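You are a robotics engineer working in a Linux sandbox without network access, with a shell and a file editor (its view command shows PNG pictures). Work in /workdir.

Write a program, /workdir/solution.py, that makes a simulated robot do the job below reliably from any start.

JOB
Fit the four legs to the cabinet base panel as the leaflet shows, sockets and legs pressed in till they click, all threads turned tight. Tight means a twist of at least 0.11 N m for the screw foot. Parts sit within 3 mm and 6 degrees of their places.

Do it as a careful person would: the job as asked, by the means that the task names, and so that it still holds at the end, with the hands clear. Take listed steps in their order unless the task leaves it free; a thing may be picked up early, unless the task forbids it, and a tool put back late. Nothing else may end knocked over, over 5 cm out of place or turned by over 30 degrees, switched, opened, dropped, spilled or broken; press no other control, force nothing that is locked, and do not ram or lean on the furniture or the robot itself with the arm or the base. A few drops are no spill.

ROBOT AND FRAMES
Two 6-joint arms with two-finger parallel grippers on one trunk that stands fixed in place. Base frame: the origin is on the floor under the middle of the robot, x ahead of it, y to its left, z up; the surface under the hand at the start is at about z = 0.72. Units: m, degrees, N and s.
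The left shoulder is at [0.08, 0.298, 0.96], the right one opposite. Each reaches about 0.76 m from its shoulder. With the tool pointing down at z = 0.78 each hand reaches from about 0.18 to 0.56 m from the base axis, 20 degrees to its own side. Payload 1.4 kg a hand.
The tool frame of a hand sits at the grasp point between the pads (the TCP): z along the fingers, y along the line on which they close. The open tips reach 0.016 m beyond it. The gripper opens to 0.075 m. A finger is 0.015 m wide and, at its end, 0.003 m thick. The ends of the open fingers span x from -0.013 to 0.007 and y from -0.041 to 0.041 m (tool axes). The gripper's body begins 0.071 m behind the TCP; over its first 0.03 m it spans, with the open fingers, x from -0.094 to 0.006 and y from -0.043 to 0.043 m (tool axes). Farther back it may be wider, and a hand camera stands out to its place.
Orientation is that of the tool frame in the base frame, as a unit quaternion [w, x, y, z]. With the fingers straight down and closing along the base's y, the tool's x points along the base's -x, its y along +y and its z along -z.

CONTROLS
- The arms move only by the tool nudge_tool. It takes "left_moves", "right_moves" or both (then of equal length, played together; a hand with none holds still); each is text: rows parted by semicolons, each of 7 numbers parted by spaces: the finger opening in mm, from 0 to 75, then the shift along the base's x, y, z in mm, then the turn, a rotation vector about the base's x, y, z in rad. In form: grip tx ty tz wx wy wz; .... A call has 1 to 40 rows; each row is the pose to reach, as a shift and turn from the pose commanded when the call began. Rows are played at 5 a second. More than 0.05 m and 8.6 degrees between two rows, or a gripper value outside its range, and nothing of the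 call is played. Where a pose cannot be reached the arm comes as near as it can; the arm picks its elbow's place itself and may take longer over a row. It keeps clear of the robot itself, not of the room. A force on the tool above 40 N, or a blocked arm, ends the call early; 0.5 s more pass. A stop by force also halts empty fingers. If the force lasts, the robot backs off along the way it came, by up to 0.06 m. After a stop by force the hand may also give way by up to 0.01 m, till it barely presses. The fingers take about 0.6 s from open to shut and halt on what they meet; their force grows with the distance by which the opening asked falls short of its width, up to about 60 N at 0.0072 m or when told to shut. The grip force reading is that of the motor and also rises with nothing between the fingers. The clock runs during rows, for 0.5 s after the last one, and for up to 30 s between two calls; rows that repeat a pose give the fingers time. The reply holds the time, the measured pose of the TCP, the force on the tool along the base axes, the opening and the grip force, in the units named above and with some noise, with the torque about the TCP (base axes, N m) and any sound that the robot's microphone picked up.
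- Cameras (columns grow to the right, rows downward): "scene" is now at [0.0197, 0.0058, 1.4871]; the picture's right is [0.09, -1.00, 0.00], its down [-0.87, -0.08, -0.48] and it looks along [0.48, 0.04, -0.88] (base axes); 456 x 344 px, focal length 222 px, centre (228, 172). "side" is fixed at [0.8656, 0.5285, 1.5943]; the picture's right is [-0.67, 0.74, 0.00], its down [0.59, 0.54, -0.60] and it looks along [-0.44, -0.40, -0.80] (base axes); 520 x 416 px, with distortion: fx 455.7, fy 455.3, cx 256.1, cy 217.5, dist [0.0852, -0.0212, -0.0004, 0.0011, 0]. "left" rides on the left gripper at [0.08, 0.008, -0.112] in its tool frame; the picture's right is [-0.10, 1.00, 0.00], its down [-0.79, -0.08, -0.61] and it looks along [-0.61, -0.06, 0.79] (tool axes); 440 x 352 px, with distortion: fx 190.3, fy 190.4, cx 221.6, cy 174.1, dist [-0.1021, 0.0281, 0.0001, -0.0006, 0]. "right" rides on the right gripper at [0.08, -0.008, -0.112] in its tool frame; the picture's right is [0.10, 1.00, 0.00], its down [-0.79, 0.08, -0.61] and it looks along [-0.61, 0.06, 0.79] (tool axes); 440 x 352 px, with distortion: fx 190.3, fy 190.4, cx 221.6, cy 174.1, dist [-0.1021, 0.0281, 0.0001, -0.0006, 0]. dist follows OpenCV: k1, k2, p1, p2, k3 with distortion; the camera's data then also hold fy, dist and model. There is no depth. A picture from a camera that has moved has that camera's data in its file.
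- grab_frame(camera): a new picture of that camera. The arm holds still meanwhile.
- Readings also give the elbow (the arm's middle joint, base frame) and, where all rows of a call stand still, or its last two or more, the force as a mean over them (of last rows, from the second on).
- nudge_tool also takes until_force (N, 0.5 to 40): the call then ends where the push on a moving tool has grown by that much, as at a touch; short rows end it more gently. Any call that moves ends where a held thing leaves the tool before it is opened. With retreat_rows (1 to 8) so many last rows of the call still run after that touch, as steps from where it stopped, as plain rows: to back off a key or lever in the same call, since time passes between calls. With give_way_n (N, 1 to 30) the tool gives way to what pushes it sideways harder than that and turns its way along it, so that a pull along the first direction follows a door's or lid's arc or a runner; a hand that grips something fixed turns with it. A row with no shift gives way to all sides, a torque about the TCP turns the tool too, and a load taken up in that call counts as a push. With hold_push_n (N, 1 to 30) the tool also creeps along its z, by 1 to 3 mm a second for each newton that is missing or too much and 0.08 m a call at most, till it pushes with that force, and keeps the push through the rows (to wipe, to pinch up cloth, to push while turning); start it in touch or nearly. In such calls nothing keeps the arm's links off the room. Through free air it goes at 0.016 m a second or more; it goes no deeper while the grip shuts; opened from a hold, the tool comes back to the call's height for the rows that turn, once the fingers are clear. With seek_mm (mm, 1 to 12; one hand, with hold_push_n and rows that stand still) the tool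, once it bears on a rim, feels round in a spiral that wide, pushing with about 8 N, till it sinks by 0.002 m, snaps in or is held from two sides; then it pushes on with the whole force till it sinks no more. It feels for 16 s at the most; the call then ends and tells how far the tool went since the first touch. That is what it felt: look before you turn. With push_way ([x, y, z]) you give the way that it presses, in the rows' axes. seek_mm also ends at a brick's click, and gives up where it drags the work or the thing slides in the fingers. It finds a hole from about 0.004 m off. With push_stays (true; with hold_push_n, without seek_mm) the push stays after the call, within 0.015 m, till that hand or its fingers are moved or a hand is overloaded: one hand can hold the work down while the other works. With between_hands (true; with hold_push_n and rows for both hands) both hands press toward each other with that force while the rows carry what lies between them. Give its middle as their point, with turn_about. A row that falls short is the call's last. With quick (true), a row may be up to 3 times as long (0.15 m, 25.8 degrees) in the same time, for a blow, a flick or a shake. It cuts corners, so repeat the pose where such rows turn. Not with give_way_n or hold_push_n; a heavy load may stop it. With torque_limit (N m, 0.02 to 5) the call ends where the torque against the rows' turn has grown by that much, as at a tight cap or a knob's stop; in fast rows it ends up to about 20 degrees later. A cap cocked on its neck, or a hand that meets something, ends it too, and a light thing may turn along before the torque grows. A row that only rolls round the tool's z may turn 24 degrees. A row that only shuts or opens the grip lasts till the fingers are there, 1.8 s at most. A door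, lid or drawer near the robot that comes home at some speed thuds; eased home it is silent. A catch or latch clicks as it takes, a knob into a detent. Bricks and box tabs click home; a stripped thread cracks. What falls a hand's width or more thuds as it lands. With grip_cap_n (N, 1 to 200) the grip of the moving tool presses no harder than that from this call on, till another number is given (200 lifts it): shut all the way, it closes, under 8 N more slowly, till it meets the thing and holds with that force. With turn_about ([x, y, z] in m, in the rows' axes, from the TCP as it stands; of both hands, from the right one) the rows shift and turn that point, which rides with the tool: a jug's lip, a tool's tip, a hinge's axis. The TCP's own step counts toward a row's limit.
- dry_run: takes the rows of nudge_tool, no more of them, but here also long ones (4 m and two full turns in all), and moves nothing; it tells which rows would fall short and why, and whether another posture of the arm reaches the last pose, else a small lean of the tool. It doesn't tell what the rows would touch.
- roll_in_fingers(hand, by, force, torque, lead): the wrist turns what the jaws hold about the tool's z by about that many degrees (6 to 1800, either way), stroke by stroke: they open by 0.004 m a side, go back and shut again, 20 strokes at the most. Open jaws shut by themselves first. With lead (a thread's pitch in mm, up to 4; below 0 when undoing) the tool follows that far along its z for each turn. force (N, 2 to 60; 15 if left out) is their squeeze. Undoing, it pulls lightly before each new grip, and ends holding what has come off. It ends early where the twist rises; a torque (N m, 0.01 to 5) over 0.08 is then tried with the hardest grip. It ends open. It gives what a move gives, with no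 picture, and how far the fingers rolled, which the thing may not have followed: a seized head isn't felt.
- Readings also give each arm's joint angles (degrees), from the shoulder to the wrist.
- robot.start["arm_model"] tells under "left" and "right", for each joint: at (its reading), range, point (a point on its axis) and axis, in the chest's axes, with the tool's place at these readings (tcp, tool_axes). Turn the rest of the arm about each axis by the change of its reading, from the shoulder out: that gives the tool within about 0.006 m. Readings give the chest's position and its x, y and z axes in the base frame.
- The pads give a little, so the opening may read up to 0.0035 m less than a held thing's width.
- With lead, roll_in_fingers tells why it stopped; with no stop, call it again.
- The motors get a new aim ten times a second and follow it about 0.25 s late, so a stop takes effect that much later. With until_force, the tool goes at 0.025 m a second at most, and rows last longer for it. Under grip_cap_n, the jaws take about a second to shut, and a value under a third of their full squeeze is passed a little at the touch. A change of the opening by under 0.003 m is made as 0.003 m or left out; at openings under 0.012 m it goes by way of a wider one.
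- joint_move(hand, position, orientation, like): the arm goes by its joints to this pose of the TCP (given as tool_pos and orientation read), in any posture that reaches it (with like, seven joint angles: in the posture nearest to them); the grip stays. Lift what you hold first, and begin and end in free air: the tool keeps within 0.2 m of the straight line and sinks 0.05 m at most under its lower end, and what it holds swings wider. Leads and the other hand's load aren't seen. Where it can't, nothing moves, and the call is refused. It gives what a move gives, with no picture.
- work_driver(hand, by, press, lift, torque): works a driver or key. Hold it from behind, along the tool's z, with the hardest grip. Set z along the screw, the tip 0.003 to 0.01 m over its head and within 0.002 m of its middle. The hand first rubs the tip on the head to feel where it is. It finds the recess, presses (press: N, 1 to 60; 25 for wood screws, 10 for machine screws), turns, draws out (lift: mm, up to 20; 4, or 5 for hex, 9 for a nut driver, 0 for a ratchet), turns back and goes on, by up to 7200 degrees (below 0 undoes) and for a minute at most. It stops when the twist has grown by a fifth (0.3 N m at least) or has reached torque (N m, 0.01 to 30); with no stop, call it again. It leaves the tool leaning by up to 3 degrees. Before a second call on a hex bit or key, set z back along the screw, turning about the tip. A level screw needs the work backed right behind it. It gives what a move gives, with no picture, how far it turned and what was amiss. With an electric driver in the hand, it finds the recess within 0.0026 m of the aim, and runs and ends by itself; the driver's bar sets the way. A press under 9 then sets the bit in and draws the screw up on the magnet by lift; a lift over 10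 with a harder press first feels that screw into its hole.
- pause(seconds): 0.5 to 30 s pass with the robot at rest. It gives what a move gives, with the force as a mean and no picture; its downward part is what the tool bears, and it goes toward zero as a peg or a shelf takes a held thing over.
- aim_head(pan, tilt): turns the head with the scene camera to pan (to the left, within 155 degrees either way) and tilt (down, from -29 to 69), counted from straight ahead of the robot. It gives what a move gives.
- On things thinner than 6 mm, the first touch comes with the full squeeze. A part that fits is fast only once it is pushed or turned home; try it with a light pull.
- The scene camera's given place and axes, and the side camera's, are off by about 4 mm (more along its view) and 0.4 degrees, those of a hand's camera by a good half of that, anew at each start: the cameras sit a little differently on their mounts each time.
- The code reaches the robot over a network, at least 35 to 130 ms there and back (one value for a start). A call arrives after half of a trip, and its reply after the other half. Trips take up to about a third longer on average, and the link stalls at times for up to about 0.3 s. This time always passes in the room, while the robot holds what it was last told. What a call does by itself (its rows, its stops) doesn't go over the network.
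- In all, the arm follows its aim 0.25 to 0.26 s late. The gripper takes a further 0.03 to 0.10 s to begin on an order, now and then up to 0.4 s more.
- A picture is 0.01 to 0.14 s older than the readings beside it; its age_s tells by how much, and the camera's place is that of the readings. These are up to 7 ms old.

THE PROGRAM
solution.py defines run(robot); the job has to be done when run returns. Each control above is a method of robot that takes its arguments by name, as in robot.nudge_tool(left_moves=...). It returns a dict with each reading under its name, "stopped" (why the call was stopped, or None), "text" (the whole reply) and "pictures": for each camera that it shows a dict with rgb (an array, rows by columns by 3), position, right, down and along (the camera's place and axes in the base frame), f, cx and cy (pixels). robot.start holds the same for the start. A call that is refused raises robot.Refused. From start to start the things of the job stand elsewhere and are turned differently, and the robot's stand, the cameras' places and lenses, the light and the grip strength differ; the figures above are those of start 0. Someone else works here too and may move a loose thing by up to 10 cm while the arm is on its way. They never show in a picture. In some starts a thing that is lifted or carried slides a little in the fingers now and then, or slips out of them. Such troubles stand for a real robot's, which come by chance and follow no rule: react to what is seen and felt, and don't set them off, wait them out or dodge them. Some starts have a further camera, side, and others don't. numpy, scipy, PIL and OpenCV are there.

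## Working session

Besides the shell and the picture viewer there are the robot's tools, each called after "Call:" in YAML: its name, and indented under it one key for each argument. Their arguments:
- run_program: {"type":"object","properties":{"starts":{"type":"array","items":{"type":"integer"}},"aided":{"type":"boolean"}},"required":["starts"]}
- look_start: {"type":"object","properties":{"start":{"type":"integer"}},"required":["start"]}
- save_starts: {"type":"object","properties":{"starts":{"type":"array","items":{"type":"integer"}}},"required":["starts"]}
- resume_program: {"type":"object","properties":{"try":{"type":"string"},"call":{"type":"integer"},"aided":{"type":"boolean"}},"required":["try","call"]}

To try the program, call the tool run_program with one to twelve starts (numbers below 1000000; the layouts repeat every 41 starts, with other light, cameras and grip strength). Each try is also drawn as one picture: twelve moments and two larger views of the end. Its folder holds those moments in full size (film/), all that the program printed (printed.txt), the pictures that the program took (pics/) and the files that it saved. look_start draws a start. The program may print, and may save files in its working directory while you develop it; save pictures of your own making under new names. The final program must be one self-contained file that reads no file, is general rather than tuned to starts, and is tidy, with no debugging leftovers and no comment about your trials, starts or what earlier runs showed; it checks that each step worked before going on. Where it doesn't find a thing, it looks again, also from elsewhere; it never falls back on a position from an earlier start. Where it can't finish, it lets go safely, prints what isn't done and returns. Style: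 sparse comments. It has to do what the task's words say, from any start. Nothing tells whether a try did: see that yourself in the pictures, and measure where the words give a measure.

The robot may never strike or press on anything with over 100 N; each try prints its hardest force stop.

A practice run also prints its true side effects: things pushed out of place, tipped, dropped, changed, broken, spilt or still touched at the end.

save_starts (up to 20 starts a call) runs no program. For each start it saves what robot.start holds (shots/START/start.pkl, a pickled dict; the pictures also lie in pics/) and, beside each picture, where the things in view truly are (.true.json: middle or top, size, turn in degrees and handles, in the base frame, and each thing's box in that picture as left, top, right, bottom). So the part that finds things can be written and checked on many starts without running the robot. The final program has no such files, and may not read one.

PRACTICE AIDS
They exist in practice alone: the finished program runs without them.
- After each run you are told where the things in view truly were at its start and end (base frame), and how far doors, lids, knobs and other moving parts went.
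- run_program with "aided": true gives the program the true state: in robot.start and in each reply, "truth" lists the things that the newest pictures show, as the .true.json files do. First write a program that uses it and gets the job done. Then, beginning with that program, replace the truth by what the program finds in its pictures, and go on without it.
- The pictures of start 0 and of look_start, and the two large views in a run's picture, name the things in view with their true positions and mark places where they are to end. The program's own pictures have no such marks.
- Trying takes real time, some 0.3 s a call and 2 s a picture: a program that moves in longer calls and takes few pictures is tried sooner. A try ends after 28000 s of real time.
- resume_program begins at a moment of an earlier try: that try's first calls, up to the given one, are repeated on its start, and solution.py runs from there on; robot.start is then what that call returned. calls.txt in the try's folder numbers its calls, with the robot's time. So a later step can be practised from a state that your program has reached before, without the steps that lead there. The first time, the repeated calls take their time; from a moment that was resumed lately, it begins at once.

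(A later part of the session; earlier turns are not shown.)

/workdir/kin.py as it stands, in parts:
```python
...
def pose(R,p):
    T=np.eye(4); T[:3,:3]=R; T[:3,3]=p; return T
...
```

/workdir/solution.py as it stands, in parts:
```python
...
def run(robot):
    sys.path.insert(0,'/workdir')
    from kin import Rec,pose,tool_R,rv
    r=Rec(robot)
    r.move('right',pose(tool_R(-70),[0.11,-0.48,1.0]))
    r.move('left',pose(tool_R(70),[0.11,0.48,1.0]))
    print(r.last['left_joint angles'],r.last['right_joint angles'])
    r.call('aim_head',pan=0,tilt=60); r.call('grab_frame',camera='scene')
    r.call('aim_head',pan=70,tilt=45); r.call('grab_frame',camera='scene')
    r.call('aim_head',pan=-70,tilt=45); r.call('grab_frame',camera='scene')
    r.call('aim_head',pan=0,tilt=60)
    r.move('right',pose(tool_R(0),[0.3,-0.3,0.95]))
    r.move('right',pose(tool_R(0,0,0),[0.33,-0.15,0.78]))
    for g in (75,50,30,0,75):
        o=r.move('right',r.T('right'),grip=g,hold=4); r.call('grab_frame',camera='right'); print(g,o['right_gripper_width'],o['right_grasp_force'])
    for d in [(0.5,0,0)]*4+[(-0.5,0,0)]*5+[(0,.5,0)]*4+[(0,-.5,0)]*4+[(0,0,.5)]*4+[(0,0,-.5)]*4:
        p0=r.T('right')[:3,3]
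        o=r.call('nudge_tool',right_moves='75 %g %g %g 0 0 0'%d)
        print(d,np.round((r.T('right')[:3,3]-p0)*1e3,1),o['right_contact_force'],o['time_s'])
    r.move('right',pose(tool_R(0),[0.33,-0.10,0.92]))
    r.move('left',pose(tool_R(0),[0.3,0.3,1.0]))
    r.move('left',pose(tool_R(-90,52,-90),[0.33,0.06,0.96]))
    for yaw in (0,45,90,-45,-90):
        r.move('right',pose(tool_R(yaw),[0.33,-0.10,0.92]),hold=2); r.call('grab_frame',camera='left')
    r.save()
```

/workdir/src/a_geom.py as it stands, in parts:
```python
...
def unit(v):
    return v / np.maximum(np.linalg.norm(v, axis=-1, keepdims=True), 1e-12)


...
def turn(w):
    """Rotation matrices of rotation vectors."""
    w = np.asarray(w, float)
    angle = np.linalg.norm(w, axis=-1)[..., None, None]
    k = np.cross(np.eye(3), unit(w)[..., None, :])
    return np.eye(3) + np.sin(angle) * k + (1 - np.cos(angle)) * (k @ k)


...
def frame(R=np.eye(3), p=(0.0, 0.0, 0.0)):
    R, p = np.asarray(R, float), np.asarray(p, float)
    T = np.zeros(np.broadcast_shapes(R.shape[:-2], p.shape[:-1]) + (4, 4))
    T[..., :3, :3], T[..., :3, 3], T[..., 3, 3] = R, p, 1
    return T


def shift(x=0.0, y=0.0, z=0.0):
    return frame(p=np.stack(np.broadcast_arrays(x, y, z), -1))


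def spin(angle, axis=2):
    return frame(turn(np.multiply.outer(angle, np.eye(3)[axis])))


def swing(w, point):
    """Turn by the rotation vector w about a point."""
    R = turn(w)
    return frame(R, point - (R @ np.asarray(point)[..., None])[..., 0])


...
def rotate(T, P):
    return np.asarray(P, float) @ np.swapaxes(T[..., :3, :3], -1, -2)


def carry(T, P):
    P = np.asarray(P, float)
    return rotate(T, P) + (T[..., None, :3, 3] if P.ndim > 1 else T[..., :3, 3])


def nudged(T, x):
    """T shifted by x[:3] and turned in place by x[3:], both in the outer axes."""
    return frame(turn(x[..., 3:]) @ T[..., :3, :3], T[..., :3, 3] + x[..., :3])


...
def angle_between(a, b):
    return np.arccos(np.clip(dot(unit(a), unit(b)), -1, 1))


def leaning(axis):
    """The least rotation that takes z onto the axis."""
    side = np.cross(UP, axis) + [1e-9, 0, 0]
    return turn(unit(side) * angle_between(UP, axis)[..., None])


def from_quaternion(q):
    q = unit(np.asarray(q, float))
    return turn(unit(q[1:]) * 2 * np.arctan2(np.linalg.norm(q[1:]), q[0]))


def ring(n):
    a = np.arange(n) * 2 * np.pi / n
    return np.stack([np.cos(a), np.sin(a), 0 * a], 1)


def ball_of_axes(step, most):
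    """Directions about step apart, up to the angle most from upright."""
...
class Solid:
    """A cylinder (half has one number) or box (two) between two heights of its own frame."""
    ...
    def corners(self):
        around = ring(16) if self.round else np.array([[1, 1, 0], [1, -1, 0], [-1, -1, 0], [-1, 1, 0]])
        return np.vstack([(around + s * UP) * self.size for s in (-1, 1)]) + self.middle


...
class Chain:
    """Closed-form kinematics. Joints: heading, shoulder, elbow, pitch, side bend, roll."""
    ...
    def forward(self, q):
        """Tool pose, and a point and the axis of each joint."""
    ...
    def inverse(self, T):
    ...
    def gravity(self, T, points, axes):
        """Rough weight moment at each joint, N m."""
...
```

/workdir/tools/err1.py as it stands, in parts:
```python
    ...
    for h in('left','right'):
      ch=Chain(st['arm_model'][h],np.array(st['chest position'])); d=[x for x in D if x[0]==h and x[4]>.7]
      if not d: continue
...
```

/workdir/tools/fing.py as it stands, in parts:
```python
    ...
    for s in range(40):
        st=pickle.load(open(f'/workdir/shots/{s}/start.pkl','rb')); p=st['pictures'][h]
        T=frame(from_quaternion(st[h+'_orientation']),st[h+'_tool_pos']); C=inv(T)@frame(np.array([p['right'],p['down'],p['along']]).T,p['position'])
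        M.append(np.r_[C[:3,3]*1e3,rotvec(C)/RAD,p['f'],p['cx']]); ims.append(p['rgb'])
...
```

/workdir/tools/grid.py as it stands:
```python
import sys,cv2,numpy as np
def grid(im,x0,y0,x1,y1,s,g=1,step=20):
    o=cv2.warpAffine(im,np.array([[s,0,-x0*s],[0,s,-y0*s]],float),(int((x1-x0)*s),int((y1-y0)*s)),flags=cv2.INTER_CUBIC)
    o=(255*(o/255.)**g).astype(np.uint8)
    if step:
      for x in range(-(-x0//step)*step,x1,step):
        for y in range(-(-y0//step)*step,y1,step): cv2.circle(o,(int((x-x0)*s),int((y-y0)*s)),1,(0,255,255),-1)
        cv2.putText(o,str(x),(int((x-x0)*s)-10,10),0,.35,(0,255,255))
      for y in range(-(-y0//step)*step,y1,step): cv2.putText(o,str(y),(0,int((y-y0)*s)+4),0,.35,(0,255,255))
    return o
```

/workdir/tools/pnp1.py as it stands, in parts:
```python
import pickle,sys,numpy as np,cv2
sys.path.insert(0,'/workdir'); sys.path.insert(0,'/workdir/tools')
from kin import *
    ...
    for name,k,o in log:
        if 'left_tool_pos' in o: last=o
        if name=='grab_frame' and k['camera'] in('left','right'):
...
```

View /workdir/v/a.png

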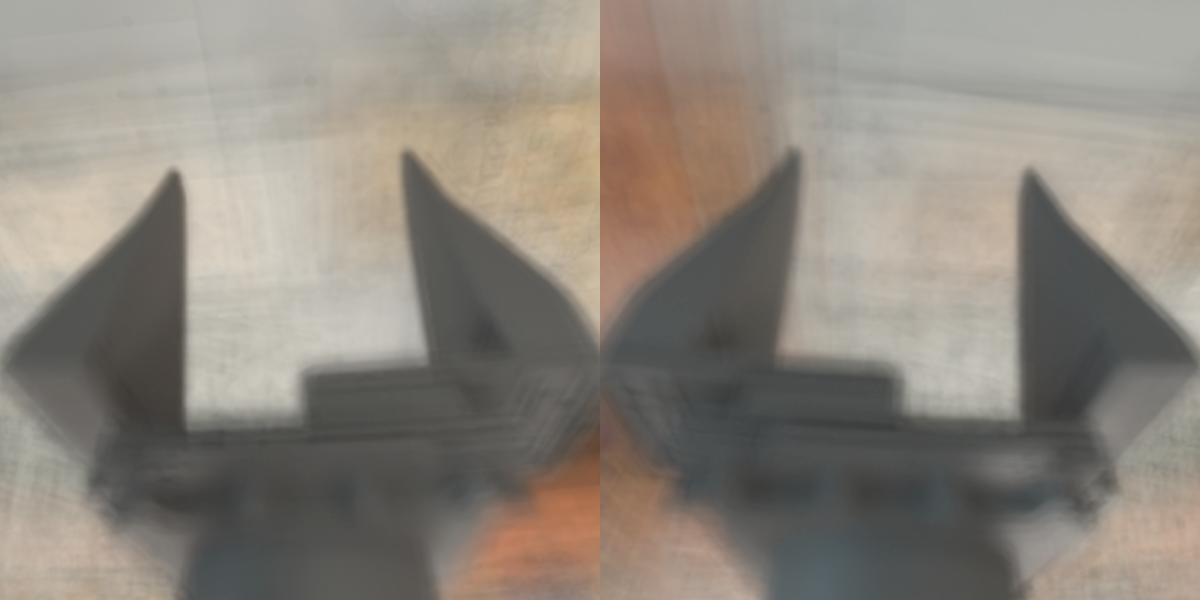

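```bash
cd /workdir; cat > src/b_shapes.py <<'E'


# ---------------------------------------------------------------- shapes

# How an edge shows: weights of the rise in (grey, red less blue) going outward; zeros for either way.
ANY, DARK_INSIDE, DARK_OUTSIDE, WOOD_INSIDE = (0, 0), (1, 0), (-1, 0), (-0.4, -1)


def loop(points, z, cap, hole=False):
    """Samples of a closed rim: place, tangent, the normals of its two faces, and whether it rims a hole."""
    P = points + z * UP
    tangent = unit(np.roll(P, -1, 0) - np.roll(P, 1, 0))
    wall = np.cross(tangent, UP) * (-1 if hole else 1)
    return P, tangent, np.tile(cap * UP, (len(P), 1)), wall, np.full(len(P), hole)


def rounded_box(a, b, corner, step):
    fine = ring(720)[:, :2]
    path = np.sign(fine + 1e-9) * [a - corner, b - corner] + corner * fine
    path = np.vstack([path, path[:1]])
    along = np.r_[0, np.cumsum(np.linalg.norm(np.diff(path, axis=0), axis=1))]
    at = np.linspace(0, along[-1], round(along[-1] / step), endpoint=False)
    return np.stack([np.interp(at, along, path[:, 0]), np.interp(at, along, path[:, 1]), 0 * at], 1)


class Shape:
    """A rigid thing with its origin in the middle of its top face and z up."""

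    def __init__(self, name, solids, rims, outline):
        self.name, self.solids, self.outline = name, solids, outline
        self.rims = [np.concatenate(column) for column in zip(*rims)]
        self.corners = np.vstack([s.corners() for s in solids])
        self.length = -self.corners[:, 2].min()
        self.middle = -self.length / 2 * UP
        self.radius = np.linalg.norm(self.corners - self.middle, axis=1).max()

    def distance(self, P):
        return np.min([s.distance(P) for s in self.solids], 0)

    def hides(self, P, eye, slack=0.0):
        return np.any([s.hides(P, eye, slack) for s in self.solids], 0)

    def edges(self, eye):
        """Edge samples seen from eye (..., 3): place, tangent, outward direction, style and weight."""
        eye = eye[..., None, :]
        P, tangent, cap, wall, hole = (a + np.zeros(eye.shape[:-2] + a.shape) for a in self.rims)
        top = dot(cap, unit(eye - P)) > 0.08
        seen = np.where(hole > 0, top, top | (dot(wall, eye - P) > 0))
        bulge = wall + cap * (1 - hole[..., None])
        for s in (s for s in self.solids if s.round and s.size[2] > 0.004):
            n = max(2, round(2 * s.size[2] / 0.0025))
            heights = s.middle + np.outer((np.arange(n) + 0.5) / n * 2 - 1, UP) * s.size
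            toward = (eye - s.middle) * [1, 1, 0]
            cos = np.minimum(s.size[0] / np.linalg.norm(toward + 1e-9, axis=-1, keepdims=True), 1)
            for side in (-1, 1):
                out = cos * unit(toward) + side * np.sqrt(1 - cos ** 2) * np.cross(UP, unit(toward)) + 0 * heights
                P, tangent = np.concatenate([P, heights + s.size[0] * out], -2), np.concatenate([tangent, UP + 0 * out], -2)
                bulge, hole = np.concatenate([bulge, out], -2), np.concatenate([hole, 0 * out[..., 0]], -1)
                seen = np.concatenate([seen, (cos < 1)[..., 0] & np.ones(n, bool)], -1)
        ray = unit(eye - P)
        across = np.cross(tangent, ray)
        outward = unit(across) * np.where(dot(across, bulge) < 0, -1, 1)[..., None]
        seen &= ~self.hides(P + 0.0004 * outward * (1 - hole[..., None]) + 0.001 * ray, eye, 0.0003)
        rim = (hole == 0) & ~self.hides(P + 0.001 * outward - 0.2 * ray, eye)
        style = np.where((hole > 0)[..., None], DARK_OUTSIDE, np.where(rim[..., None], self.outline, ANY))
        weight = seen * np.linalg.norm(across, axis=-1) * np.where(rim | (hole > 0), 1, 0.5)
        return P, tangent, outward, style, weight


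CUP, CUP_BORE, CUP_DEPTH, PLATE_UNDER, DOWEL = 0.019, 0.016, 0.024, 0.028, 0.016
TUBE, TUBE_BORE, LEG_LENGTH, BEAD = 0.015, 0.0115, 0.085, (-0.062, -0.057)
DISC, DISC_THICK, STEM, FOOT_LENGTH = 0.024, 0.010, 0.011, 0.034


def make_shapes():
    plate = rounded_box(0.028, 0.023, 0.006, 0.0025)
    dowels = [(-DOWEL, 0), (DOWEL, 0)]
    socket = Shape(
        'socket',
        [Solid(CUP, -CUP_DEPTH, 0), Solid((0.028, 0.019), -PLATE_UNDER, -CUP_DEPTH),
         Solid((0.024, 0.023), -PLATE_UNDER, -CUP_DEPTH)] + [Solid(0.004, -0.038, -PLATE_UNDER, at) for at in dowels],
        [loop(CUP * ring(48), 0, 1), loop(CUP_BORE * ring(40), 0, 1, True), loop(plate, -CUP_DEPTH, 1),
         loop(plate, -PLATE_UNDER, -1)] + [loop(0.004 * ring(10) + [*at, 0], -0.038, -1) for at in dowels],
        DARK_INSIDE)
    leg = Shape(
        'leg', [Solid(TUBE, -LEG_LENGTH, 0), Solid(0.016, *BEAD)],
        [loop(TUBE * ring(38), 0, 1), loop(TUBE_BORE * ring(30), 0, 1, True), loop(TUBE * ring(38), -LEG_LENGTH, -1)],
        ANY)
    lobes = ring(60) * (DISC - 0.0015 * np.abs(np.sin(np.arange(60) * np.pi / 5)))[:, None]
    foot = Shape(
        'foot', [Solid(DISC - 0.001, -DISC_THICK, 0), Solid(STEM, -FOOT_LENGTH, -DISC_THICK)],
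        [loop(lobes, 0, 1), loop(lobes, -DISC_THICK, -1), loop(STEM * ring(28), -FOOT_LENGTH, -1)],
        DARK_INSIDE)
    return socket, leg, foot


SOCKET, LEG, FOOT = make_shapes()


class Slab(Shape):
    """The panel or a parts board, with pairs of dowel holes around the given seats."""

    def __init__(self, name, half, thick, seats, outline):
        self.half, self.seats = np.array(half), np.array([[*s, 0] for s in seats])
        holes = [loop(0.004 * ring(8) + seat + [d, 0, 0], 0, 1, True) for seat in self.seats for d in (-DOWEL, DOWEL)]
        super().__init__(name, [Solid(half, -thick, 0)], [loop(rounded_box(*half, 0.0002, 0.006), 0, 1)] + holes, outline)

    def edges(self, eye):
        P, tangent, _, wall, hole = self.rims
        style = np.where(hole[:, None], DARK_OUTSIDE, self.outline)
        straight = np.abs(tangent).max(1) > 0.999
        return P, tangent, wall, style, (hole | straight) * 1.0


PANEL = Slab('panel', (0.18, 0.11), 0.018, [(x, y) for x in (-0.13, 0.13) for y in (-0.062, 0.062)], DARK_OUTSIDE)
BOARD = Slab('board', (0.08, 0.13), 0.027, [(-0.04, -0.088), (0.04, -0.088)], WOOD_INSIDE)
BOARD_SLOTS = [(shape, shift(x, y, z)) for x in (-0.04, 0.04)
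               for shape, y, z in ((SOCKET, -0.088, PLATE_UNDER), (FOOT, 0, 0.014), (LEG, 0.088, 0.063))]

# A finger in slices, tool axes: z, x of its near and far edge, thickness.
FINGER = np.array([[0.016, 0.004, -0.008, 0.003], [0.004, 0.004, -0.018, 0.006], [-0.010, 0.004, -0.029, 0.011],
                   [-0.047, 0.004, -0.062, 0.025], [-0.060, 0.004, -0.088, 0.027]])


def finger_slices(opening, side, slices=FINGER):
    return np.array([[[x, side * (opening / 2 + y), z] for x in (near, far) for y in (0, thick)]
                     for z, near, far, thick in slices])


def hand_points(opening):
    """Points that outline the fingers, the hand's body, its camera and the wrist."""
    zs = np.array([0.016, 0.010, 0.004, -0.004, -0.012, -0.022, -0.034, -0.047, -0.060])
    slices = np.stack([np.interp(-zs, -FINGER[:, 0], FINGER[:, k]) for k in range(4)], 1)
    fingers = np.vstack([finger_slices(opening, side, slices) for side in (-1, 1)])
    between = [fingers[:, :2] * f + fingers[:, 2:] * (1 - f) for f in (0.33, 0.67)]
    body = [[x, y, z] for x in (0.006, -0.025, -0.06, -0.094) for y in (-0.05, -0.017, 0.017, 0.05) for z in (-0.06, -0.09)]
    camera = [[x, y, z] for x in (0.066, 0.104) for y in (-0.024, 0, 0.024) for z in (-0.102, -0.14)] + [[0.035, 0, -0.115]]
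    wrist = [0.04 * ring(8) + [-0.044, 0, z] for z in (-0.12, -0.16, -0.2)] + [0.045 * ring(6) + [-0.085, 0, -0.14]]
    return np.vstack([a.reshape(-1, 3) for a in (fingers, *between)] + [body, camera] + wrist)


class Body:
    def __init__(self, shape, pose):
        self.shape, self.pose = shape, pose

    @property
    def middle(self):
        return carry(self.pose, self.shape.middle)

    @property
    def axis(self):
        return self.pose[:3, 2]

    def distance(self, P):
        return self.shape.distance((P - self.pose[:3, 3]) @ self.pose[:3, :3])

    def hides(self, P, eye, slack=0.0):
        R, p = self.pose[:3, :3], self.pose[:3, 3]
        return self.shape.hides((P - p) @ R, (eye - p) @ R, slack)

    def edges(self, eye):
        P, tangent, outward, style, weight = self.shape.edges(carry(inv(self.pose), eye))
        seen = weight > 0.1
        return (carry(self.pose, P[seen]), rotate(self.pose, tangent[seen]), rotate(self.pose, outward[seen]),
                style[seen], weight[seen])
E
cat > src/c_view.py <<'E'


# ---------------------------------------------------------------- pictures

def camera_pose(picture):
    U, _, V = np.linalg.svd(np.array([picture['right'], picture['down'], picture['along']], float).T)
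    return frame(U @ V, picture['position'])


def sample(image, q):
    flat = q.reshape(-1, q.shape[-2], 2).astype(np.float32)
    out = cv2.remap(image, flat[..., 0], flat[..., 1], cv2.INTER_CUBIC, borderMode=cv2.BORDER_REPLICATE)
    return out.reshape(q.shape[:-1] + image.shape[2:])


class View:
    """A picture with its camera's pose and the part of it that the gripper leaves free."""

    def __init__(self, picture):
        self.rgb = np.asarray(picture['rgb'], np.float32)[..., :3]
        self.grey = self.rgb.mean(2)
        self.tones = np.dstack([self.grey, self.rgb[..., 0] - self.rgb[..., 2]])
        self.focal = np.array([picture['f'], picture.get('fy', picture['f'])], float)
        self.centre = np.array([picture['cx'], picture['cy']], float)
        self.dist = np.array(picture.get('dist', np.zeros(5)), float)
        self.pose = camera_pose(picture)
        self.free = np.zeros(self.grey.shape, np.uint8)
        self.free[3:-3, 3:-3] = 1
        self.held = []

    @property
    def eye(self):
        return self.pose[:3, 3]

    def pixels(self, P):
        c = (P - self.eye) @ self.pose[:3, :3]
        x, y = np.moveaxis(np.clip(c[..., :2] / np.maximum(c[..., 2:], 1e-3), -5, 5), -1, 0)
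        k1, k2, p1, p2, k3 = self.dist
        r2 = x * x + y * y
        f = 1 + r2 * (k1 + r2 * (k2 + r2 * k3))
        return np.stack([x * f + 2 * p1 * x * y + p2 * (r2 + 2 * x * x),
                         y * f + 2 * p2 * x * y + p1 * (r2 + 2 * y * y)], -1) * self.focal + self.centre

    def shows(self, q):
        u, v = np.moveaxis(np.clip(np.round(q), 0, np.array(self.free.shape[::-1]) - 1).astype(int), -1, 0)
        return self.free[v, u] > 0

    def on_level(self, q, z):
        """Where the rays of these pixels meet a level plane."""
        K = np.array([[self.focal[0], 0, self.centre[0]], [0, self.focal[1], self.centre[1]], [0, 0, 1]])
        flat = cv2.undistortPoints(np.asarray(q, float).reshape(-1, 1, 2), K, self.dist)[:, 0]
        ray = rotate(self.pose, np.c_[flat, np.ones(len(flat))])
        return self.eye + ray * (z - self.eye[2]) / np.minimum(ray[:, 2:], -1e-3)

    def cover(self, hulls):
        """Mask of the convex hulls of groups of points."""
        mask = np.zeros_like(self.free)
        for P in hulls:
            cv2.fillConvexPoly(mask, cv2.convexHull(np.round(self.pixels(P) * 8).astype(np.int32)), 1, shift=3)
        return mask

    def cover_body(self, body):
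        return self.cover([carry(body.pose, s.corners()) for s in body.shape.solids])

    def block_gripper(self, tool, opening):
        hulls = [np.array([[x, y, z] for x in (0.004, -0.094) for y in (-0.052, 0.052) for z in (-0.056, -0.1)])]
        for side in (-1, 1):
            slices = finger_slices(opening, side)
            hulls += [np.vstack(pair) for pair in zip(slices, slices[1:])]
        mask = self.cover([carry(tool, P) for P in hulls])
        mask[np.flatnonzero(mask.any(1)).max() - 40:] = 1
        self.free[cv2.dilate(mask, np.ones((5, 5), np.uint8)) > 0] = 0

    def normals(self, P, tangent, outward):
        q = self.pixels(P)
        n = unit(self.pixels(P + 1e-4 * tangent) - q)[..., ::-1] * [1, -1]
        return q, n * np.where(dot(self.pixels(P + 1e-4 * outward) - q, n) < 0, -1, 1)[..., None]

    def visible(self, edges, others):
        keep = self.shows(self.pixels(edges[0]))
        for body in others + self.held:
            keep &= ~body.hides(edges[0] + 0.003 * unit(self.eye - edges[0]), self.eye, -0.0005)
        return [a[keep] for a in edges]

    def match(self, edges, reach):
        """Look across each model edge for the one in the picture."""
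        P, tangent, outward, style, weight = edges
        if not len(P):
            return Match(self, P, P[:, :2], P[:, :2], weight, weight)
        q, n = self.normals(P, tangent, outward)
        step = 0.25 if reach < 5 else 0.75
        span = round(0.75 / step)
        offsets = np.arange(-round(reach / step) - span, round(reach / step) + span + 1) * step
        line = q[:, None] + n[:, None] * offsets[:, None]
        along = (n[:, ::-1] * [1, -1])[:, None]
        profile = sum(sample(self.tones, line + k * along) for k in (-1, 0, 1)) / 3
        rise, offsets = profile[:, 2 * span:] - profile[:, :-2 * span], offsets[span:-span]
        rise = np.where(style.any(1)[:, None], dot(rise, style[:, None]), np.hypot(rise[..., 0], 0.5 * rise[..., 1]))
        rise = rise / (2 + 0.02 * profile[:, span:-span, 0].min(1, keepdims=True))
        inner = rise[:, 1:-1]
        peak = (inner >= rise[:, :-2]) & (inner >= rise[:, 2:]) & self.shows(line[:, span + 1:-span - 1])
        merit = peak * np.sqrt(np.maximum(inner, 0)) * (1 - 0.5 * (offsets[1:-1] / reach) ** 2)
        rows, best = np.arange(len(P)), merit.argmax(1) + 1
        a, b, c = (rise[rows, best + k] for k in (-1, 0, 1))
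        found = offsets[best] + step * np.clip(0.5 * (a - c) / np.minimum(a - 2 * b + c, -1e-6), -1, 1)
        strength = (merit.max(1) > 0) * np.clip(b / 2 - 0.3, 0, 1)
        return Match(self, P, n, q + n * found[:, None], weight, strength)


class Match:
    def __init__(self, view, P, normal, target, weight, strength):
        self.view, self.P, self.normal, self.target = view, P, normal, target
        self.weight, self.strength = weight, strength

    def misses(self, P):
        return dot(self.view.pixels(P) - self.target, self.normal)

    def linear(self, P, pivot, scale):
        """Misses in pixels, their slopes for a nudge of the points about the pivot, and robust weights."""
        miss = self.misses(P)
        slope = np.stack([self.misses(P + 1e-5 * e) - miss for e in np.eye(3)], 1) / 1e-5
        weight = self.weight * self.strength / (1 + (miss / scale) ** 2) ** 2
        return miss, np.c_[slope, np.cross(P - pivot, slope)], weight

    def support(self, scale=0.8):
        """Summed weight of the samples that lie on an edge, and of all of them."""
        on = self.strength * np.exp(-0.5 * (self.misses(self.P) / scale) ** 2)
        return np.array([dot(self.weight, on), self.weight.sum()])


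EDGE_NOISE = 0.9


def fit_body(body, views, others, prior=None, reaches=(4, 3, 2, 2)):
    """Move the body onto its edges in the views. prior(pose) gives misses in units of their spread."""
    start = body.pose
    prior = prior or (lambda pose: gap(start, pose) / np.repeat([0.01, 0.4], 3))
    for reach in reaches:
        matches = [v.match(v.visible(body.edges(v.eye), others), reach) for v in views]
        local = [carry(inv(body.pose), m.P) for m in matches]
        for scale in (reach / 1.5, reach / 2.5):
            miss = prior(body.pose)
            J = np.stack([prior(nudged(body.pose, 1e-5 * e)) - miss for e in np.eye(6)], 1) / 1e-5
            H, g = J.T @ J + np.diag([1e3] * 3 + [3] * 3), J.T @ miss
            for m, P in zip(matches, local):
                miss, J, w = m.linear(carry(body.pose, P), body.pose[:3, 3], scale)
                H, g = H + J.T @ (J * w[:, None]) / EDGE_NOISE ** 2, g + J.T @ (w * miss) / EDGE_NOISE ** 2
            body.pose = nudged(body.pose, -np.linalg.solve(H, g))
    return support(body, views, others)


def support(body, views, others):
    return sum(v.match(v.visible(body.edges(v.eye), others), 2).support() for v in views)


def edge_maps(view, blur):
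    """For 16 directions, how well each pixel passes for a signed edge, then for an edge of either sign."""
    tones = cv2.GaussianBlur(view.tones, (0, 0), blur)
    gx, gy = (cv2.Sobel(tones, cv2.CV_32F, *d) / 8 for d in ((1, 0), (0, 1)))
    floor = (1 + 0.015 * tones[..., 0]) ** 2
    grey = np.sqrt(gx[..., 0] ** 2 + gy[..., 0] ** 2 + floor)
    both = np.sqrt(grey ** 2 + 0.25 * (gx[..., 1] ** 2 + gy[..., 1] ** 2))
    signed, either = [], []
    for c, s, _ in ring(16):
        rise = c * gx + s * gy
        signed.append(np.maximum(rise[..., 0] / grey, 0) ** 4)
        either.append((np.hypot(rise[..., 0], 0.5 * rise[..., 1]) / both) ** 4)
    maps = np.array(signed + either, np.float32) - np.repeat([0.25, 0.3], 16).astype(np.float32)[:, None, None]
    return maps * view.free


def search_body(shape, rotations, views, others, middle, extent, keep):
    """Try the shape in all these rotations with its middle around a point; the best distinct poses."""
    steps = [np.arange(-e, e + 1e-6, 0.002) for e in extent]
    places = middle + np.stack(np.meshgrid(*steps), -1).reshape(-1, 3)
    poses = frame(rotations, middle - rotations @ shape.middle)
    total = np.zeros((len(poses), len(places)), np.float32)
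    for view in views:
        if not hasattr(view, 'maps'):
            view.maps = edge_maps(view, 1.0)
        scale = view.focal[0] / np.linalg.norm(middle - view.eye)
        cell = max(1, round(0.002 * scale))
        slide = np.round((view.pixels(places) - view.pixels(middle)) / cell).astype(int)
        low, size = slide.min(0), np.ptp(slide, axis=0) + 1
        P, tangent, outward, style, weight = shape.edges(carry(inv(poses), view.eye))
        best = np.argsort(-weight * (1 + np.arange(weight.shape[1]) % 2), 1)[:, :int((weight > 0).sum(1).max() * 0.6)]
        P, tangent, outward, style, weight = (a[np.arange(len(poses))[:, None], best]
                                              for a in (P, tangent, outward, style, weight))
        P = carry(poses, P)
        q, n = view.normals(P, rotate(poses, tangent), rotate(poses, outward))
        for body in others + view.held:
            if body.distance(middle) < 0.08:
                weight = weight * ~body.hides(P, view.eye, 0.004)
        heading = np.arctan2(n[..., 1], n[..., 0]) + np.pi * (style[..., 0] < 0)
        kind = np.round(heading / (np.pi / 8)).astype(int) % 16 + 16 * ~style.any(-1)
        pad = 40 + int(np.abs(slide).max())
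        maps = np.pad(view.maps[:, ::cell, ::cell], ((0, 0), (pad, pad), (pad, pad)))
        windows = np.lib.stride_tricks.sliding_window_view(maps, size[::-1], (1, 2))
        at = np.clip(np.round(q / cell).astype(int) + low + pad, 0, np.array(windows.shape[2:0:-1]) - 1)
        index = (slide[:, 1] - low[1]) * size[0] + slide[:, 0] - low[0]
        for i, w in enumerate(weight.astype(np.float32)):
            total[i] += (w @ windows[kind[i], at[i, :, 1], at[i, :, 0]].reshape(len(w), -1))[index]
    poses[:, :3, 3] += places[total.argmax(1)] - middle
    found = []
    for i in np.argsort(-total.max(1)):
        if all(unlike(shape, poses[i], other.pose) for other in found):
            found.append(Body(shape, poses[i]))
        if len(found) == keep:
            break
    return found


def unlike(shape, A, B, distance=0.008, angle=20 * RAD):
    twisted = shape is SOCKET and abs(dot(A[:3, 0], B[:3, 0])) < np.cos(1.3 * angle)
    return twisted or np.linalg.norm(A[:3, 3] - B[:3, 3]) > distance or angle_between(A[:3, 2], B[:3, 2]) > angle
E
cat > src/d_calib.py <<'E'


# ---------------------------------------------------------------- calibration

class Calibration:
    """One Gaussian estimate of the table's height, the three slabs' places and the errors of head and arms.

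    An arm's error is: mount (6), joint offsets (6), sag (6), tool (6) and a rest that fades as it moves (6).
    """

    HEAD, ARMS = slice(10, 16), {'left': slice(16, 46), 'right': slice(46, 76)}
    REST = np.repeat([0.0008, 0.15 * RAD], 3)
    SHAPES = (PANEL, BOARD, BOARD)

    def __init__(self, table):
        arm = np.r_[np.repeat([0.003, 0.7 * RAD], 3), np.array([0.6, 0.6, 0.8, 3, 3, 3]) * RAD,
                    np.array([0.05, 0.1, 0.15, 0.5, 0.5, 0.5]) * RAD, np.repeat([0.0015, 0.3 * RAD], 3), self.REST]
        spread = np.r_[0.002, np.zeros(9), np.repeat([0.004, 0.4 * RAD], 3), arm, arm]
        self.x, self.cov = np.zeros(76), np.diag(spread ** 2)
        self.x[0] = table
        self.known = [False] * 3

    @property
    def table(self):
        return self.x[0]

    def slab(self, i):
        x, y, yaw = self.x[1 + 3 * i:4 + 3 * i]
        return Body(self.SHAPES[i], shift(x, y, self.table + self.SHAPES[i].length) @ spin(yaw))

    def slabs(self):
        return [self.slab(i) for i in range(3) if self.known[i]]

    def loosen(self, i, distance, angle):
        k = np.arange(1 + 3 * i, 4 + 3 * i)
        self.cov[k, k] += np.array([distance, distance, angle]) ** 2

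    def place_slab(self, i, place):
        self.x[1 + 3 * i:4 + 3 * i], self.known[i] = place, True
        self.loosen(i, 0.008, 3 * RAD)

    def fade(self, side, travel):
        k = np.arange(self.ARMS[side].stop - 6, self.ARMS[side].stop)
        keep = np.exp(-travel / 0.15)
        self.x[k] *= keep
        self.cov[k] *= keep
        self.cov[:, k] *= keep
        self.cov[k, k] += (1 - keep ** 2) * self.REST ** 2

    def true_pose(self, side, chain, read):
        e = self.x[self.ARMS[side]]
        _, points, axes = chain.forward(chain.inverse(read))
        slip = e[6:12] + e[12:18] * chain.gravity(read, points, axes)
        links = swing(axes * slip[..., None], points)
        T = read @ nudged(np.eye(4), e[18:24])
        for i in range(5, -1, -1):
            T = links[..., i, :, :] @ T
        return nudged(shift(*e[:3]) @ swing(e[3:6], chain.base) @ T, e[24:])

    def read_pose(self, side, chain, true):
        read = true
        for _ in range(3):
            read = true @ inv(self.true_pose(side, chain, read)) @ read
        return read

    def arm_slopes(self, side, chain, read, pivot):
        """How the state nudges the hand about the pivot."""
        def about(points, axes):
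            return np.c_[np.cross(axes, pivot - points), axes].T

        _, points, axes = chain.forward(chain.inverse(read))
        R, p, eye, slide = read[:3, :3].T, read[:3, 3], np.eye(3), np.eye(6)[:, :3]
        joints = about(points, axes)
        slopes = np.zeros((6, 76))
        slopes[:, self.ARMS[side]] = np.c_[slide, about(chain.base, eye), joints, joints * chain.gravity(read, points, axes),
                                           slide @ R.T, about(p, R), slide, about(p, eye)]
        return slopes

    def absorb(self, view, locate, slopes, others):
        """Fit the slabs' edges in a view. locate() poses the view from the state. Gives each slab's support."""
        def slab_slopes(i):
            moves = np.zeros((6, 76))
            moves[2, 0] = moves[0, 1 + 3 * i] = moves[1, 2 + 3 * i] = moves[5, 3 + 3 * i] = 1
            moves[:3, 3 + 3 * i] = np.cross(UP, pivot - self.slab(i).pose[:3, 3])
            return moves - slopes

        def matched(i, reach):
            edges = view.visible(self.slab(i).edges(view.eye), others + [self.slab(k) for k in used if k != i])
            if reach > 5:
                edges = [a[np.abs(carry(inv(self.slab(i).pose), edges[0])[:, :2] / self.SHAPES[i].half).max(1) > 0.99]
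                         for a in edges]
            return view.match(edges, reach)

        def descend(start, reaches):
            self.x = start
            for reach in reaches:
                locate()
                matches = {i: matched(i, reach) for i in used}
                local = {i: carry(inv(self.slab(i).pose), matches[i].P) for i in used}
                for scale in (reach / 2, reach / 4):
                    H, g = np.zeros((76, 76)), np.zeros(76)
                    for i, m in matches.items():
                        miss, J, w = m.linear(carry(self.slab(i).pose, local[i]), pivot, scale)
                        J, w = J @ slab_slopes(i), w / max(EDGE_NOISE, scale) ** 2
                        H, g = H + J.T @ (J * w[:, None]), g + J.T @ (w * (J @ (self.x - prior) - miss))
                    cov = np.linalg.solve(np.eye(76) + self.cov @ H, self.cov)
                    self.x = prior + cov @ g
                    locate()
            held = {i: matched(i, 2).support() for i in used}
            return sum(held.values()), held, self.x, (cov + cov.T) / 2

        prior, pivot = self.x.copy(), view.eye.copy()
        used = [i for i in range(3) if self.known[i]]
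        doubt = {}
        for i in used:
            m = matched(i, 2)
            J = m.linear(m.P, pivot, 1)[1] @ slab_slopes(i)
            if len(J) > 10:
                doubt[i] = np.sqrt(np.percentile(dot(J @ self.cov, J), 80))
        used = list(doubt)
        while used:
            widest = np.clip(3 * max(doubt[i] for i in used), 3, 27)
            reaches = [r for r in widest * 0.6 ** np.arange(6) if r > 2.5] + [2, 2]
            best = descend(prior, reaches)
            for k in range(8 if widest > 6 else 0):
                if best[0][0] < 0.7 * best[0][1]:
                    guess = np.random.default_rng(k).multivariate_normal(prior, self.cov, check_valid='ignore')
                    best = max(best, descend(guess, reaches), key=lambda b: b[0][0])
            share = {i: on / (total + 1e-6) for i, (on, total) in best[1].items()}
            worst = min(used, key=share.get)
            if share[worst] > 0.4:
                self.x, self.cov = best[2:]
                locate()
                return {i: best[1].get(i, doubt[i]) for i in doubt}
            used.remove(worst)
            doubt[worst] = best[1][worst]
        self.x = prior
        locate()
        return doubt


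def find_slabs(view, table):
    """Place and heading of the panel and the two boards in a picture of the whole table."""
    def best(shape, tone, taken):
        cell, centre = 0.004, np.array([0.48, 0.0])
        grid = np.stack(np.meshgrid(*[np.arange(-0.8, 0.8, cell)] * 2, indexing='ij'), -1)
        a, b = np.round(shape.half / cell).astype(int)
        found = (-np.inf, None)
        for yaw in np.arange(0, 180, 3) * RAD:
            P = grid @ turn(yaw * UP)[:2, :2].T + centre
            top = sample(tone, view.pixels(np.dstack([P, np.full(P.shape[:2], table + shape.length)])))
            along = [cv2.blur(top, (2 * b - 3, 2)), cv2.blur(top, (2, 2 * a - 3))]
            sides = np.array([np.roll(along[k], -s * (h - 2), k) - np.roll(along[k], -s * (h + 2), k)
                              for k, h in enumerate((a, b)) for s in (-1, 1)])
            score = np.sqrt(np.maximum(sides, 0)).sum(0) + 0.05 * cv2.blur(top, (2 * b, 2 * a))
            score[(np.abs(P - centre) > [0.22, 0.66]).any(-1)] = -np.inf
            for place in taken:
                score[np.linalg.norm(P - place[:2], axis=-1) < 0.17] = -np.inf
            k = np.unravel_index(score.argmax(), score.shape)
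            found = max(found, (score[k], np.r_[P[k], yaw]), key=lambda f: f[0])
        return found[1]

    colour = view.rgb.max(2) - view.rgb.min(2)
    places = [best(PANEL, view.grey - colour, [])]
    for _ in range(2):
        place = best(BOARD, view.tones[..., 1], places)
        if dot(place[:2] - places[0][:2], np.array([-np.sin(place[2]), np.cos(place[2])])) < 0:
            place[2] += np.pi
        places.append(place)
    return places[:1] + sorted(places[1:], key=lambda place: -place[1])
E
cat > tools/build.py <<'E'
import glob,sys
src=''.join(open(f).read() for f in sorted(glob.glob('/workdir/src/[a-y]_*.py')))
open('/workdir/lib.py','w').write(src)
if len(sys.argv)>1:
    extra=''.join(open(f).read() for f in sys.argv[1:] if f!='final')
    open('/workdir/solution.py','w').write(src+extra)
E
cat > tools/dev.py <<'E'
import sys,pickle,json,glob,time
sys.path.insert(0,'/workdir'); sys.path.insert(0,'/workdir/tools')
from lib import *
from grid import grid
np.set_printoptions(suppress=True,precision=2,linewidth=200)
def truth(s):
    things={}
    for f in glob.glob(f'/workdir/shots/{s%41}/pics/*.true.json'):
        for t in json.load(open(f))['things']: things[(t['name'],tuple(t['centre']))]=t
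    return list(things.values())
def start(s): return pickle.load(open(f'/workdir/shots/{s}/start.pkl','rb'))
def crop(view,bodies,centre,half,size=300,g=.7,others=[],label=''):
    u,v=view.pixels(centre); half=half*view.focal[0]/np.linalg.norm(centre-view.eye); s=size/(2*half)
    im=cv2.warpAffine(view.rgb[...,::-1]*(0.6+0.4*view.free[...,None]),np.array([[s,0,-(u-half)*s],[0,s,-(v-half)*s]]),(size,size),flags=cv2.INTER_CUBIC)
    im=(255*(np.clip(im,0,255)/255)**g).astype(np.uint8)
    for b in bodies:
        e=view.visible(b.edges(view.eye),others)
        for q,st in zip(view.pixels(e[0]),e[3]):
            cv2.circle(im,tuple(np.round((q-[u-half,v-half])*s*4).astype(int).tolist()),4,(0,255,0) if st[0]>0 else (0,0,255) if st[0]<0 else (255,255,0),-1,shift=2)
    cv2.putText(im,label,(2,12),0,.42,(0,255,255))
    return im
def sheet(ims,cols,f='/workdir/v/a.png'):
    h,w=ims[0].shape[:2]; rows=-(-len(ims)//cols); M=np.zeros((rows*h,cols*w,3),np.uint8)
    for k,i in enumerate(ims): M[k//cols*h:k//cols*h+h,k%cols*w:k%cols*w+w]=i
    cv2.imwrite(f,M)
E
python3 tools/build.py; cat > tools/t1.py <<'E'
from dev import *
log=pickle.load(open('/workdir/runs/004_start0/log.pkl','rb')); st=log[0][2]
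cal=Calibration(.72); t=time.time()
v=View([o for n,k,o in log if n=='grab_frame'][-1]['pictures']['scene'])
pl=find_slabs(v,.72); print(np.array(pl)*[1e3,1e3,1/RAD],time.time()-t)
for i,p in enumerate(pl): cal.place_slab(i,p)
given=v.pose; S=np.zeros((6,76)); S[:,cal.HEAD]=np.eye(6)
def loc(): v.pose=nudged(given,cal.x[cal.HEAD])
print(cal.absorb(v,loc,S,[]),cal.x[:10]*np.r_[1e3,[1e3,1e3,1/RAD]*3])
ch=Chain(st['arm_model']['left'],np.array(st['chest position'])); prev=None; views=[]
for n,k,o in log:
    if 'left_tool_pos' in o: last=o
    if n=='grab_frame' and k['camera']=='left':
        t=time.time(); v=View(o['pictures']['left']); read=frame(from_quaternion(last['left_orientation']),last['left_tool_pos']); mount=inv(read)@v.pose
        v.block_gripper(read,.075); cal.fade('left',.2)
        def loc(): v.pose=cal.true_pose('left',ch,read)@mount
        loc(); before=v.pose
        r=cal.absorb(v,loc,cal.arm_slopes('left',ch,read,v.eye),[])
        print({i:np.round(a).tolist() for i,a in r.items()},gap(before@inv(mount),v.pose@inv(mount))*np.repeat([1e3,1/RAD],3),round(time.time()-t,2)); views.append(v)
print(cal.x[:10]*np.r_[1e3,[1e3,1e3,1/RAD]*3])
pickle.dump((cal,views),open('/workdir/v/t1.pkl','wb'))
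ims=[]
for shape,mid,vs in[(SOCKET,[.409,.262,.739],(17,18,19)),(SOCKET,[.555,.307,.756],(5,13,14)),(FOOT,[.555,.395,.744],(13,14,16)),(LEG,[.475,.483,.767],(15,16,18))]:
    t=time.time(); V=[views[i] for i in vs]; R=leaning(ball_of_axes(12*RAD,60*RAD))
    if shape is SOCKET: R=(R[:,None]@turn(np.outer(np.arange(0,180,15)*RAD,UP))).reshape(-1,3,3)
    f=search_body(shape,R,V[:2],cal.slabs(),np.array(mid)+[.005,.005,0],(.02,.02,.014),4); t1=time.time()
    sc=[fit_body(b,V,cal.slabs()) for b in f]; print(shape.name,round(t1-t,2),round(time.time()-t1,2))
    for b,s in zip(f,sc): print('  ',b.middle*1e3,b.axis,np.arctan2(b.pose[1,0],b.pose[0,0])/RAD%180,s)
    b=f[int(np.argmax([s[0]-.4*s[1] for s in sc]))]
    ims+=[crop(v,[b],b.middle,.045 if shape is not LEG else .06,260,others=cal.slabs()) for v in V]
sheet(ims,6)
E
cd tools; python3 t1.py
```

```text
[[ 540.     60.     90.  ]
 [ 545.03 -287.8   177.  ]
 [ 643.76 -650.39  189.  ]] 3.466115951538086
{0: array([239.58, 251.  ]), 1: array([127.39, 166.  ]), 2: array([ 72.7, 166. ])} [ 719.73  536.64   55.39   90.15  544.25 -285.49  177.44  642.5  -648.43  185.52]
{0: [222.0, 251.0], 1: [90.0, 125.0], 2: [7.0, 38.0]} [ 0.33  2.02  7.52  1.78 -3.22 -1.63] 0.11
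{0: [148.0, 170.0], 1: [79.0, 110.0], 2: [12.0, 33.0]} [-0.43  1.53 -3.21  0.06  0.08  0.09] 0.06
{0: [195.0, 214.0], 1: [30.0, 52.0]} [ 0.36  0.27 -0.94  0.17 -0.07  0.01] 0.03
{0: [172.0, 181.0], 1: [21.0, 32.0]} [-0.45  0.64 -0.76  0.08 -0.1   0.06] 0.03
{0: [88.0, 91.0]} [-2.32 -2.52 -2.9  -0.06  0.29  0.08] 0.02
{0: [120.0, 135.0], 1: [31.0, 35.0]} [ 1.66 -0.71  0.17 -0.17 -0.09  0.05] 0.03
{0: [134.0, 140.0]} [ 1.19 -0.73 -0.59 -0.09  0.03  0.03] 0.02
{0: [108.0, 112.0]} [-1.07 -0.32 -0.36  0.02  0.19 -0.11] 0.02
{0: [111.0, 118.0]} [-0.25  0.2  -0.13 -0.   -0.01 -0.  ] 0.02
{0: [190.0, 207.0], 1: [30.0, 46.0]} [-0.05  1.06  0.28 -0.   -0.07  0.05] 0.03
{0: [152.0, 158.0], 1: [15.0, 25.0]} [-1.97  0.07 -0.75 -0.08 -0.11  0.14] 0.03
{0: [136.0, 144.0]} [ 0.06 -0.51 -0.18 -0.26  0.02  0.12] 0.02
{0: [188.0, 214.0], 1: [104.0, 166.0], 2: [44.0, 137.0]} [ 0.36  1.49 -0.38  0.2   0.02 -0.  ] 0.06
{0: [107.0, 112.0]} [-1.19 -0.51 -0.3  -0.05  0.04 -0.13] 0.02
{0: [90.0, 94.0]} [-0.4  -0.53  0.02 -0.03 -0.06 -0.1 ] 0.02
{0: [86.0, 89.0]} [-0.01  0.26 -0.29  0.01 -0.06 -0.02] 0.02
{0: [92.0, 95.0]} [-0.52 -0.06 -0.34  0.03  0.07 -0.14] 0.02
{0: [107.0, 110.0], 1: [12.0, 13.0]} [ 0.97  0.61  0.44 -0.02 -0.05  0.11] 0.03
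{0: [164.0, 184.0], 1: [10.0, 30.0]} [ 0.25 -0.06 -0.61 -0.02  0.05  0.05] 0.05
{0: [139.0, 183.0], 1: [6.0, 17.0]} [-0.07 -0.39 -0.44  0.05  0.09 -0.04] 0.04
[ 719.94  544.57   53.67   89.79  549.38 -286.1   177.03  645.17 -649.35  185.09]
socket 1.41 0.16
   [415.16 265.08 739.47] [ 0.02 -0.02  1.  ] 122.99235238763885 [199.38 398.68]
   [412.67 264.93 739.65] [0.01 0.01 1.  ] 179.6458057934446 [178.39 383.13]
   [412.3  265.06 739.84] [0.01 0.01 1.  ] 146.43091925918856 [165.86 403.64]
   [416.22 268.57 738.47] [-0.08 -0.09  0.99] 24.147814190341073 [136.39 403.29]
socket 1.27 0.17
   [560.12 309.96 757.4 ] [-0.1   0.01  1.  ] 179.51243992554728 [277.44 423.39]
   [561.26 309.95 753.76] [ 0.07 -0.03  1.  ] 0.8791129334262295 [249.57 415.45]
   [558.25 308.69 758.52] [-0.38 -0.15  0.91] 178.05843378284257 [237.57 489.45]
   [555.65 310.53 761.99] [-0.08  0.01  1.  ] 170.85008695532142 [184.46 421.8 ]
foot 0.1 0.11
   [564.12 400.77 738.67] [-0.28 -0.19  0.94] 178.78688046162293 [ 95.37 165.72]
   [558.49 396.76 743.57] [-0.18 -0.12  0.98] 3.3890596667234947 [ 88.83 175.25]
   [559.71 397.94 743.04] [-0.   -0.02  1.  ] 179.74048877942212 [128.82 175.  ]
   [571.53 406.39 739.52] [-0.64 -0.46  0.61] 164.06959647502865 [ 66.02 151.87]
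leg 0.16 0.12
   [482.52 486.91 764.54] [ 0.03 -0.    1.  ] 174.77246246875285 [110.93 282.14]
   [475.38 480.23 769.79] [0.11 0.13 0.99] 179.4166379234872 [115.18 281.3 ]
   [495.32 501.6  763.53] [-0.22 -0.35  0.91] 177.48154829318256 [105.97 298.88]
   [498.12 496.44 766.77] [-0.33 -0.23  0.91] 172.5047562775833 [105.14 287.12]
```

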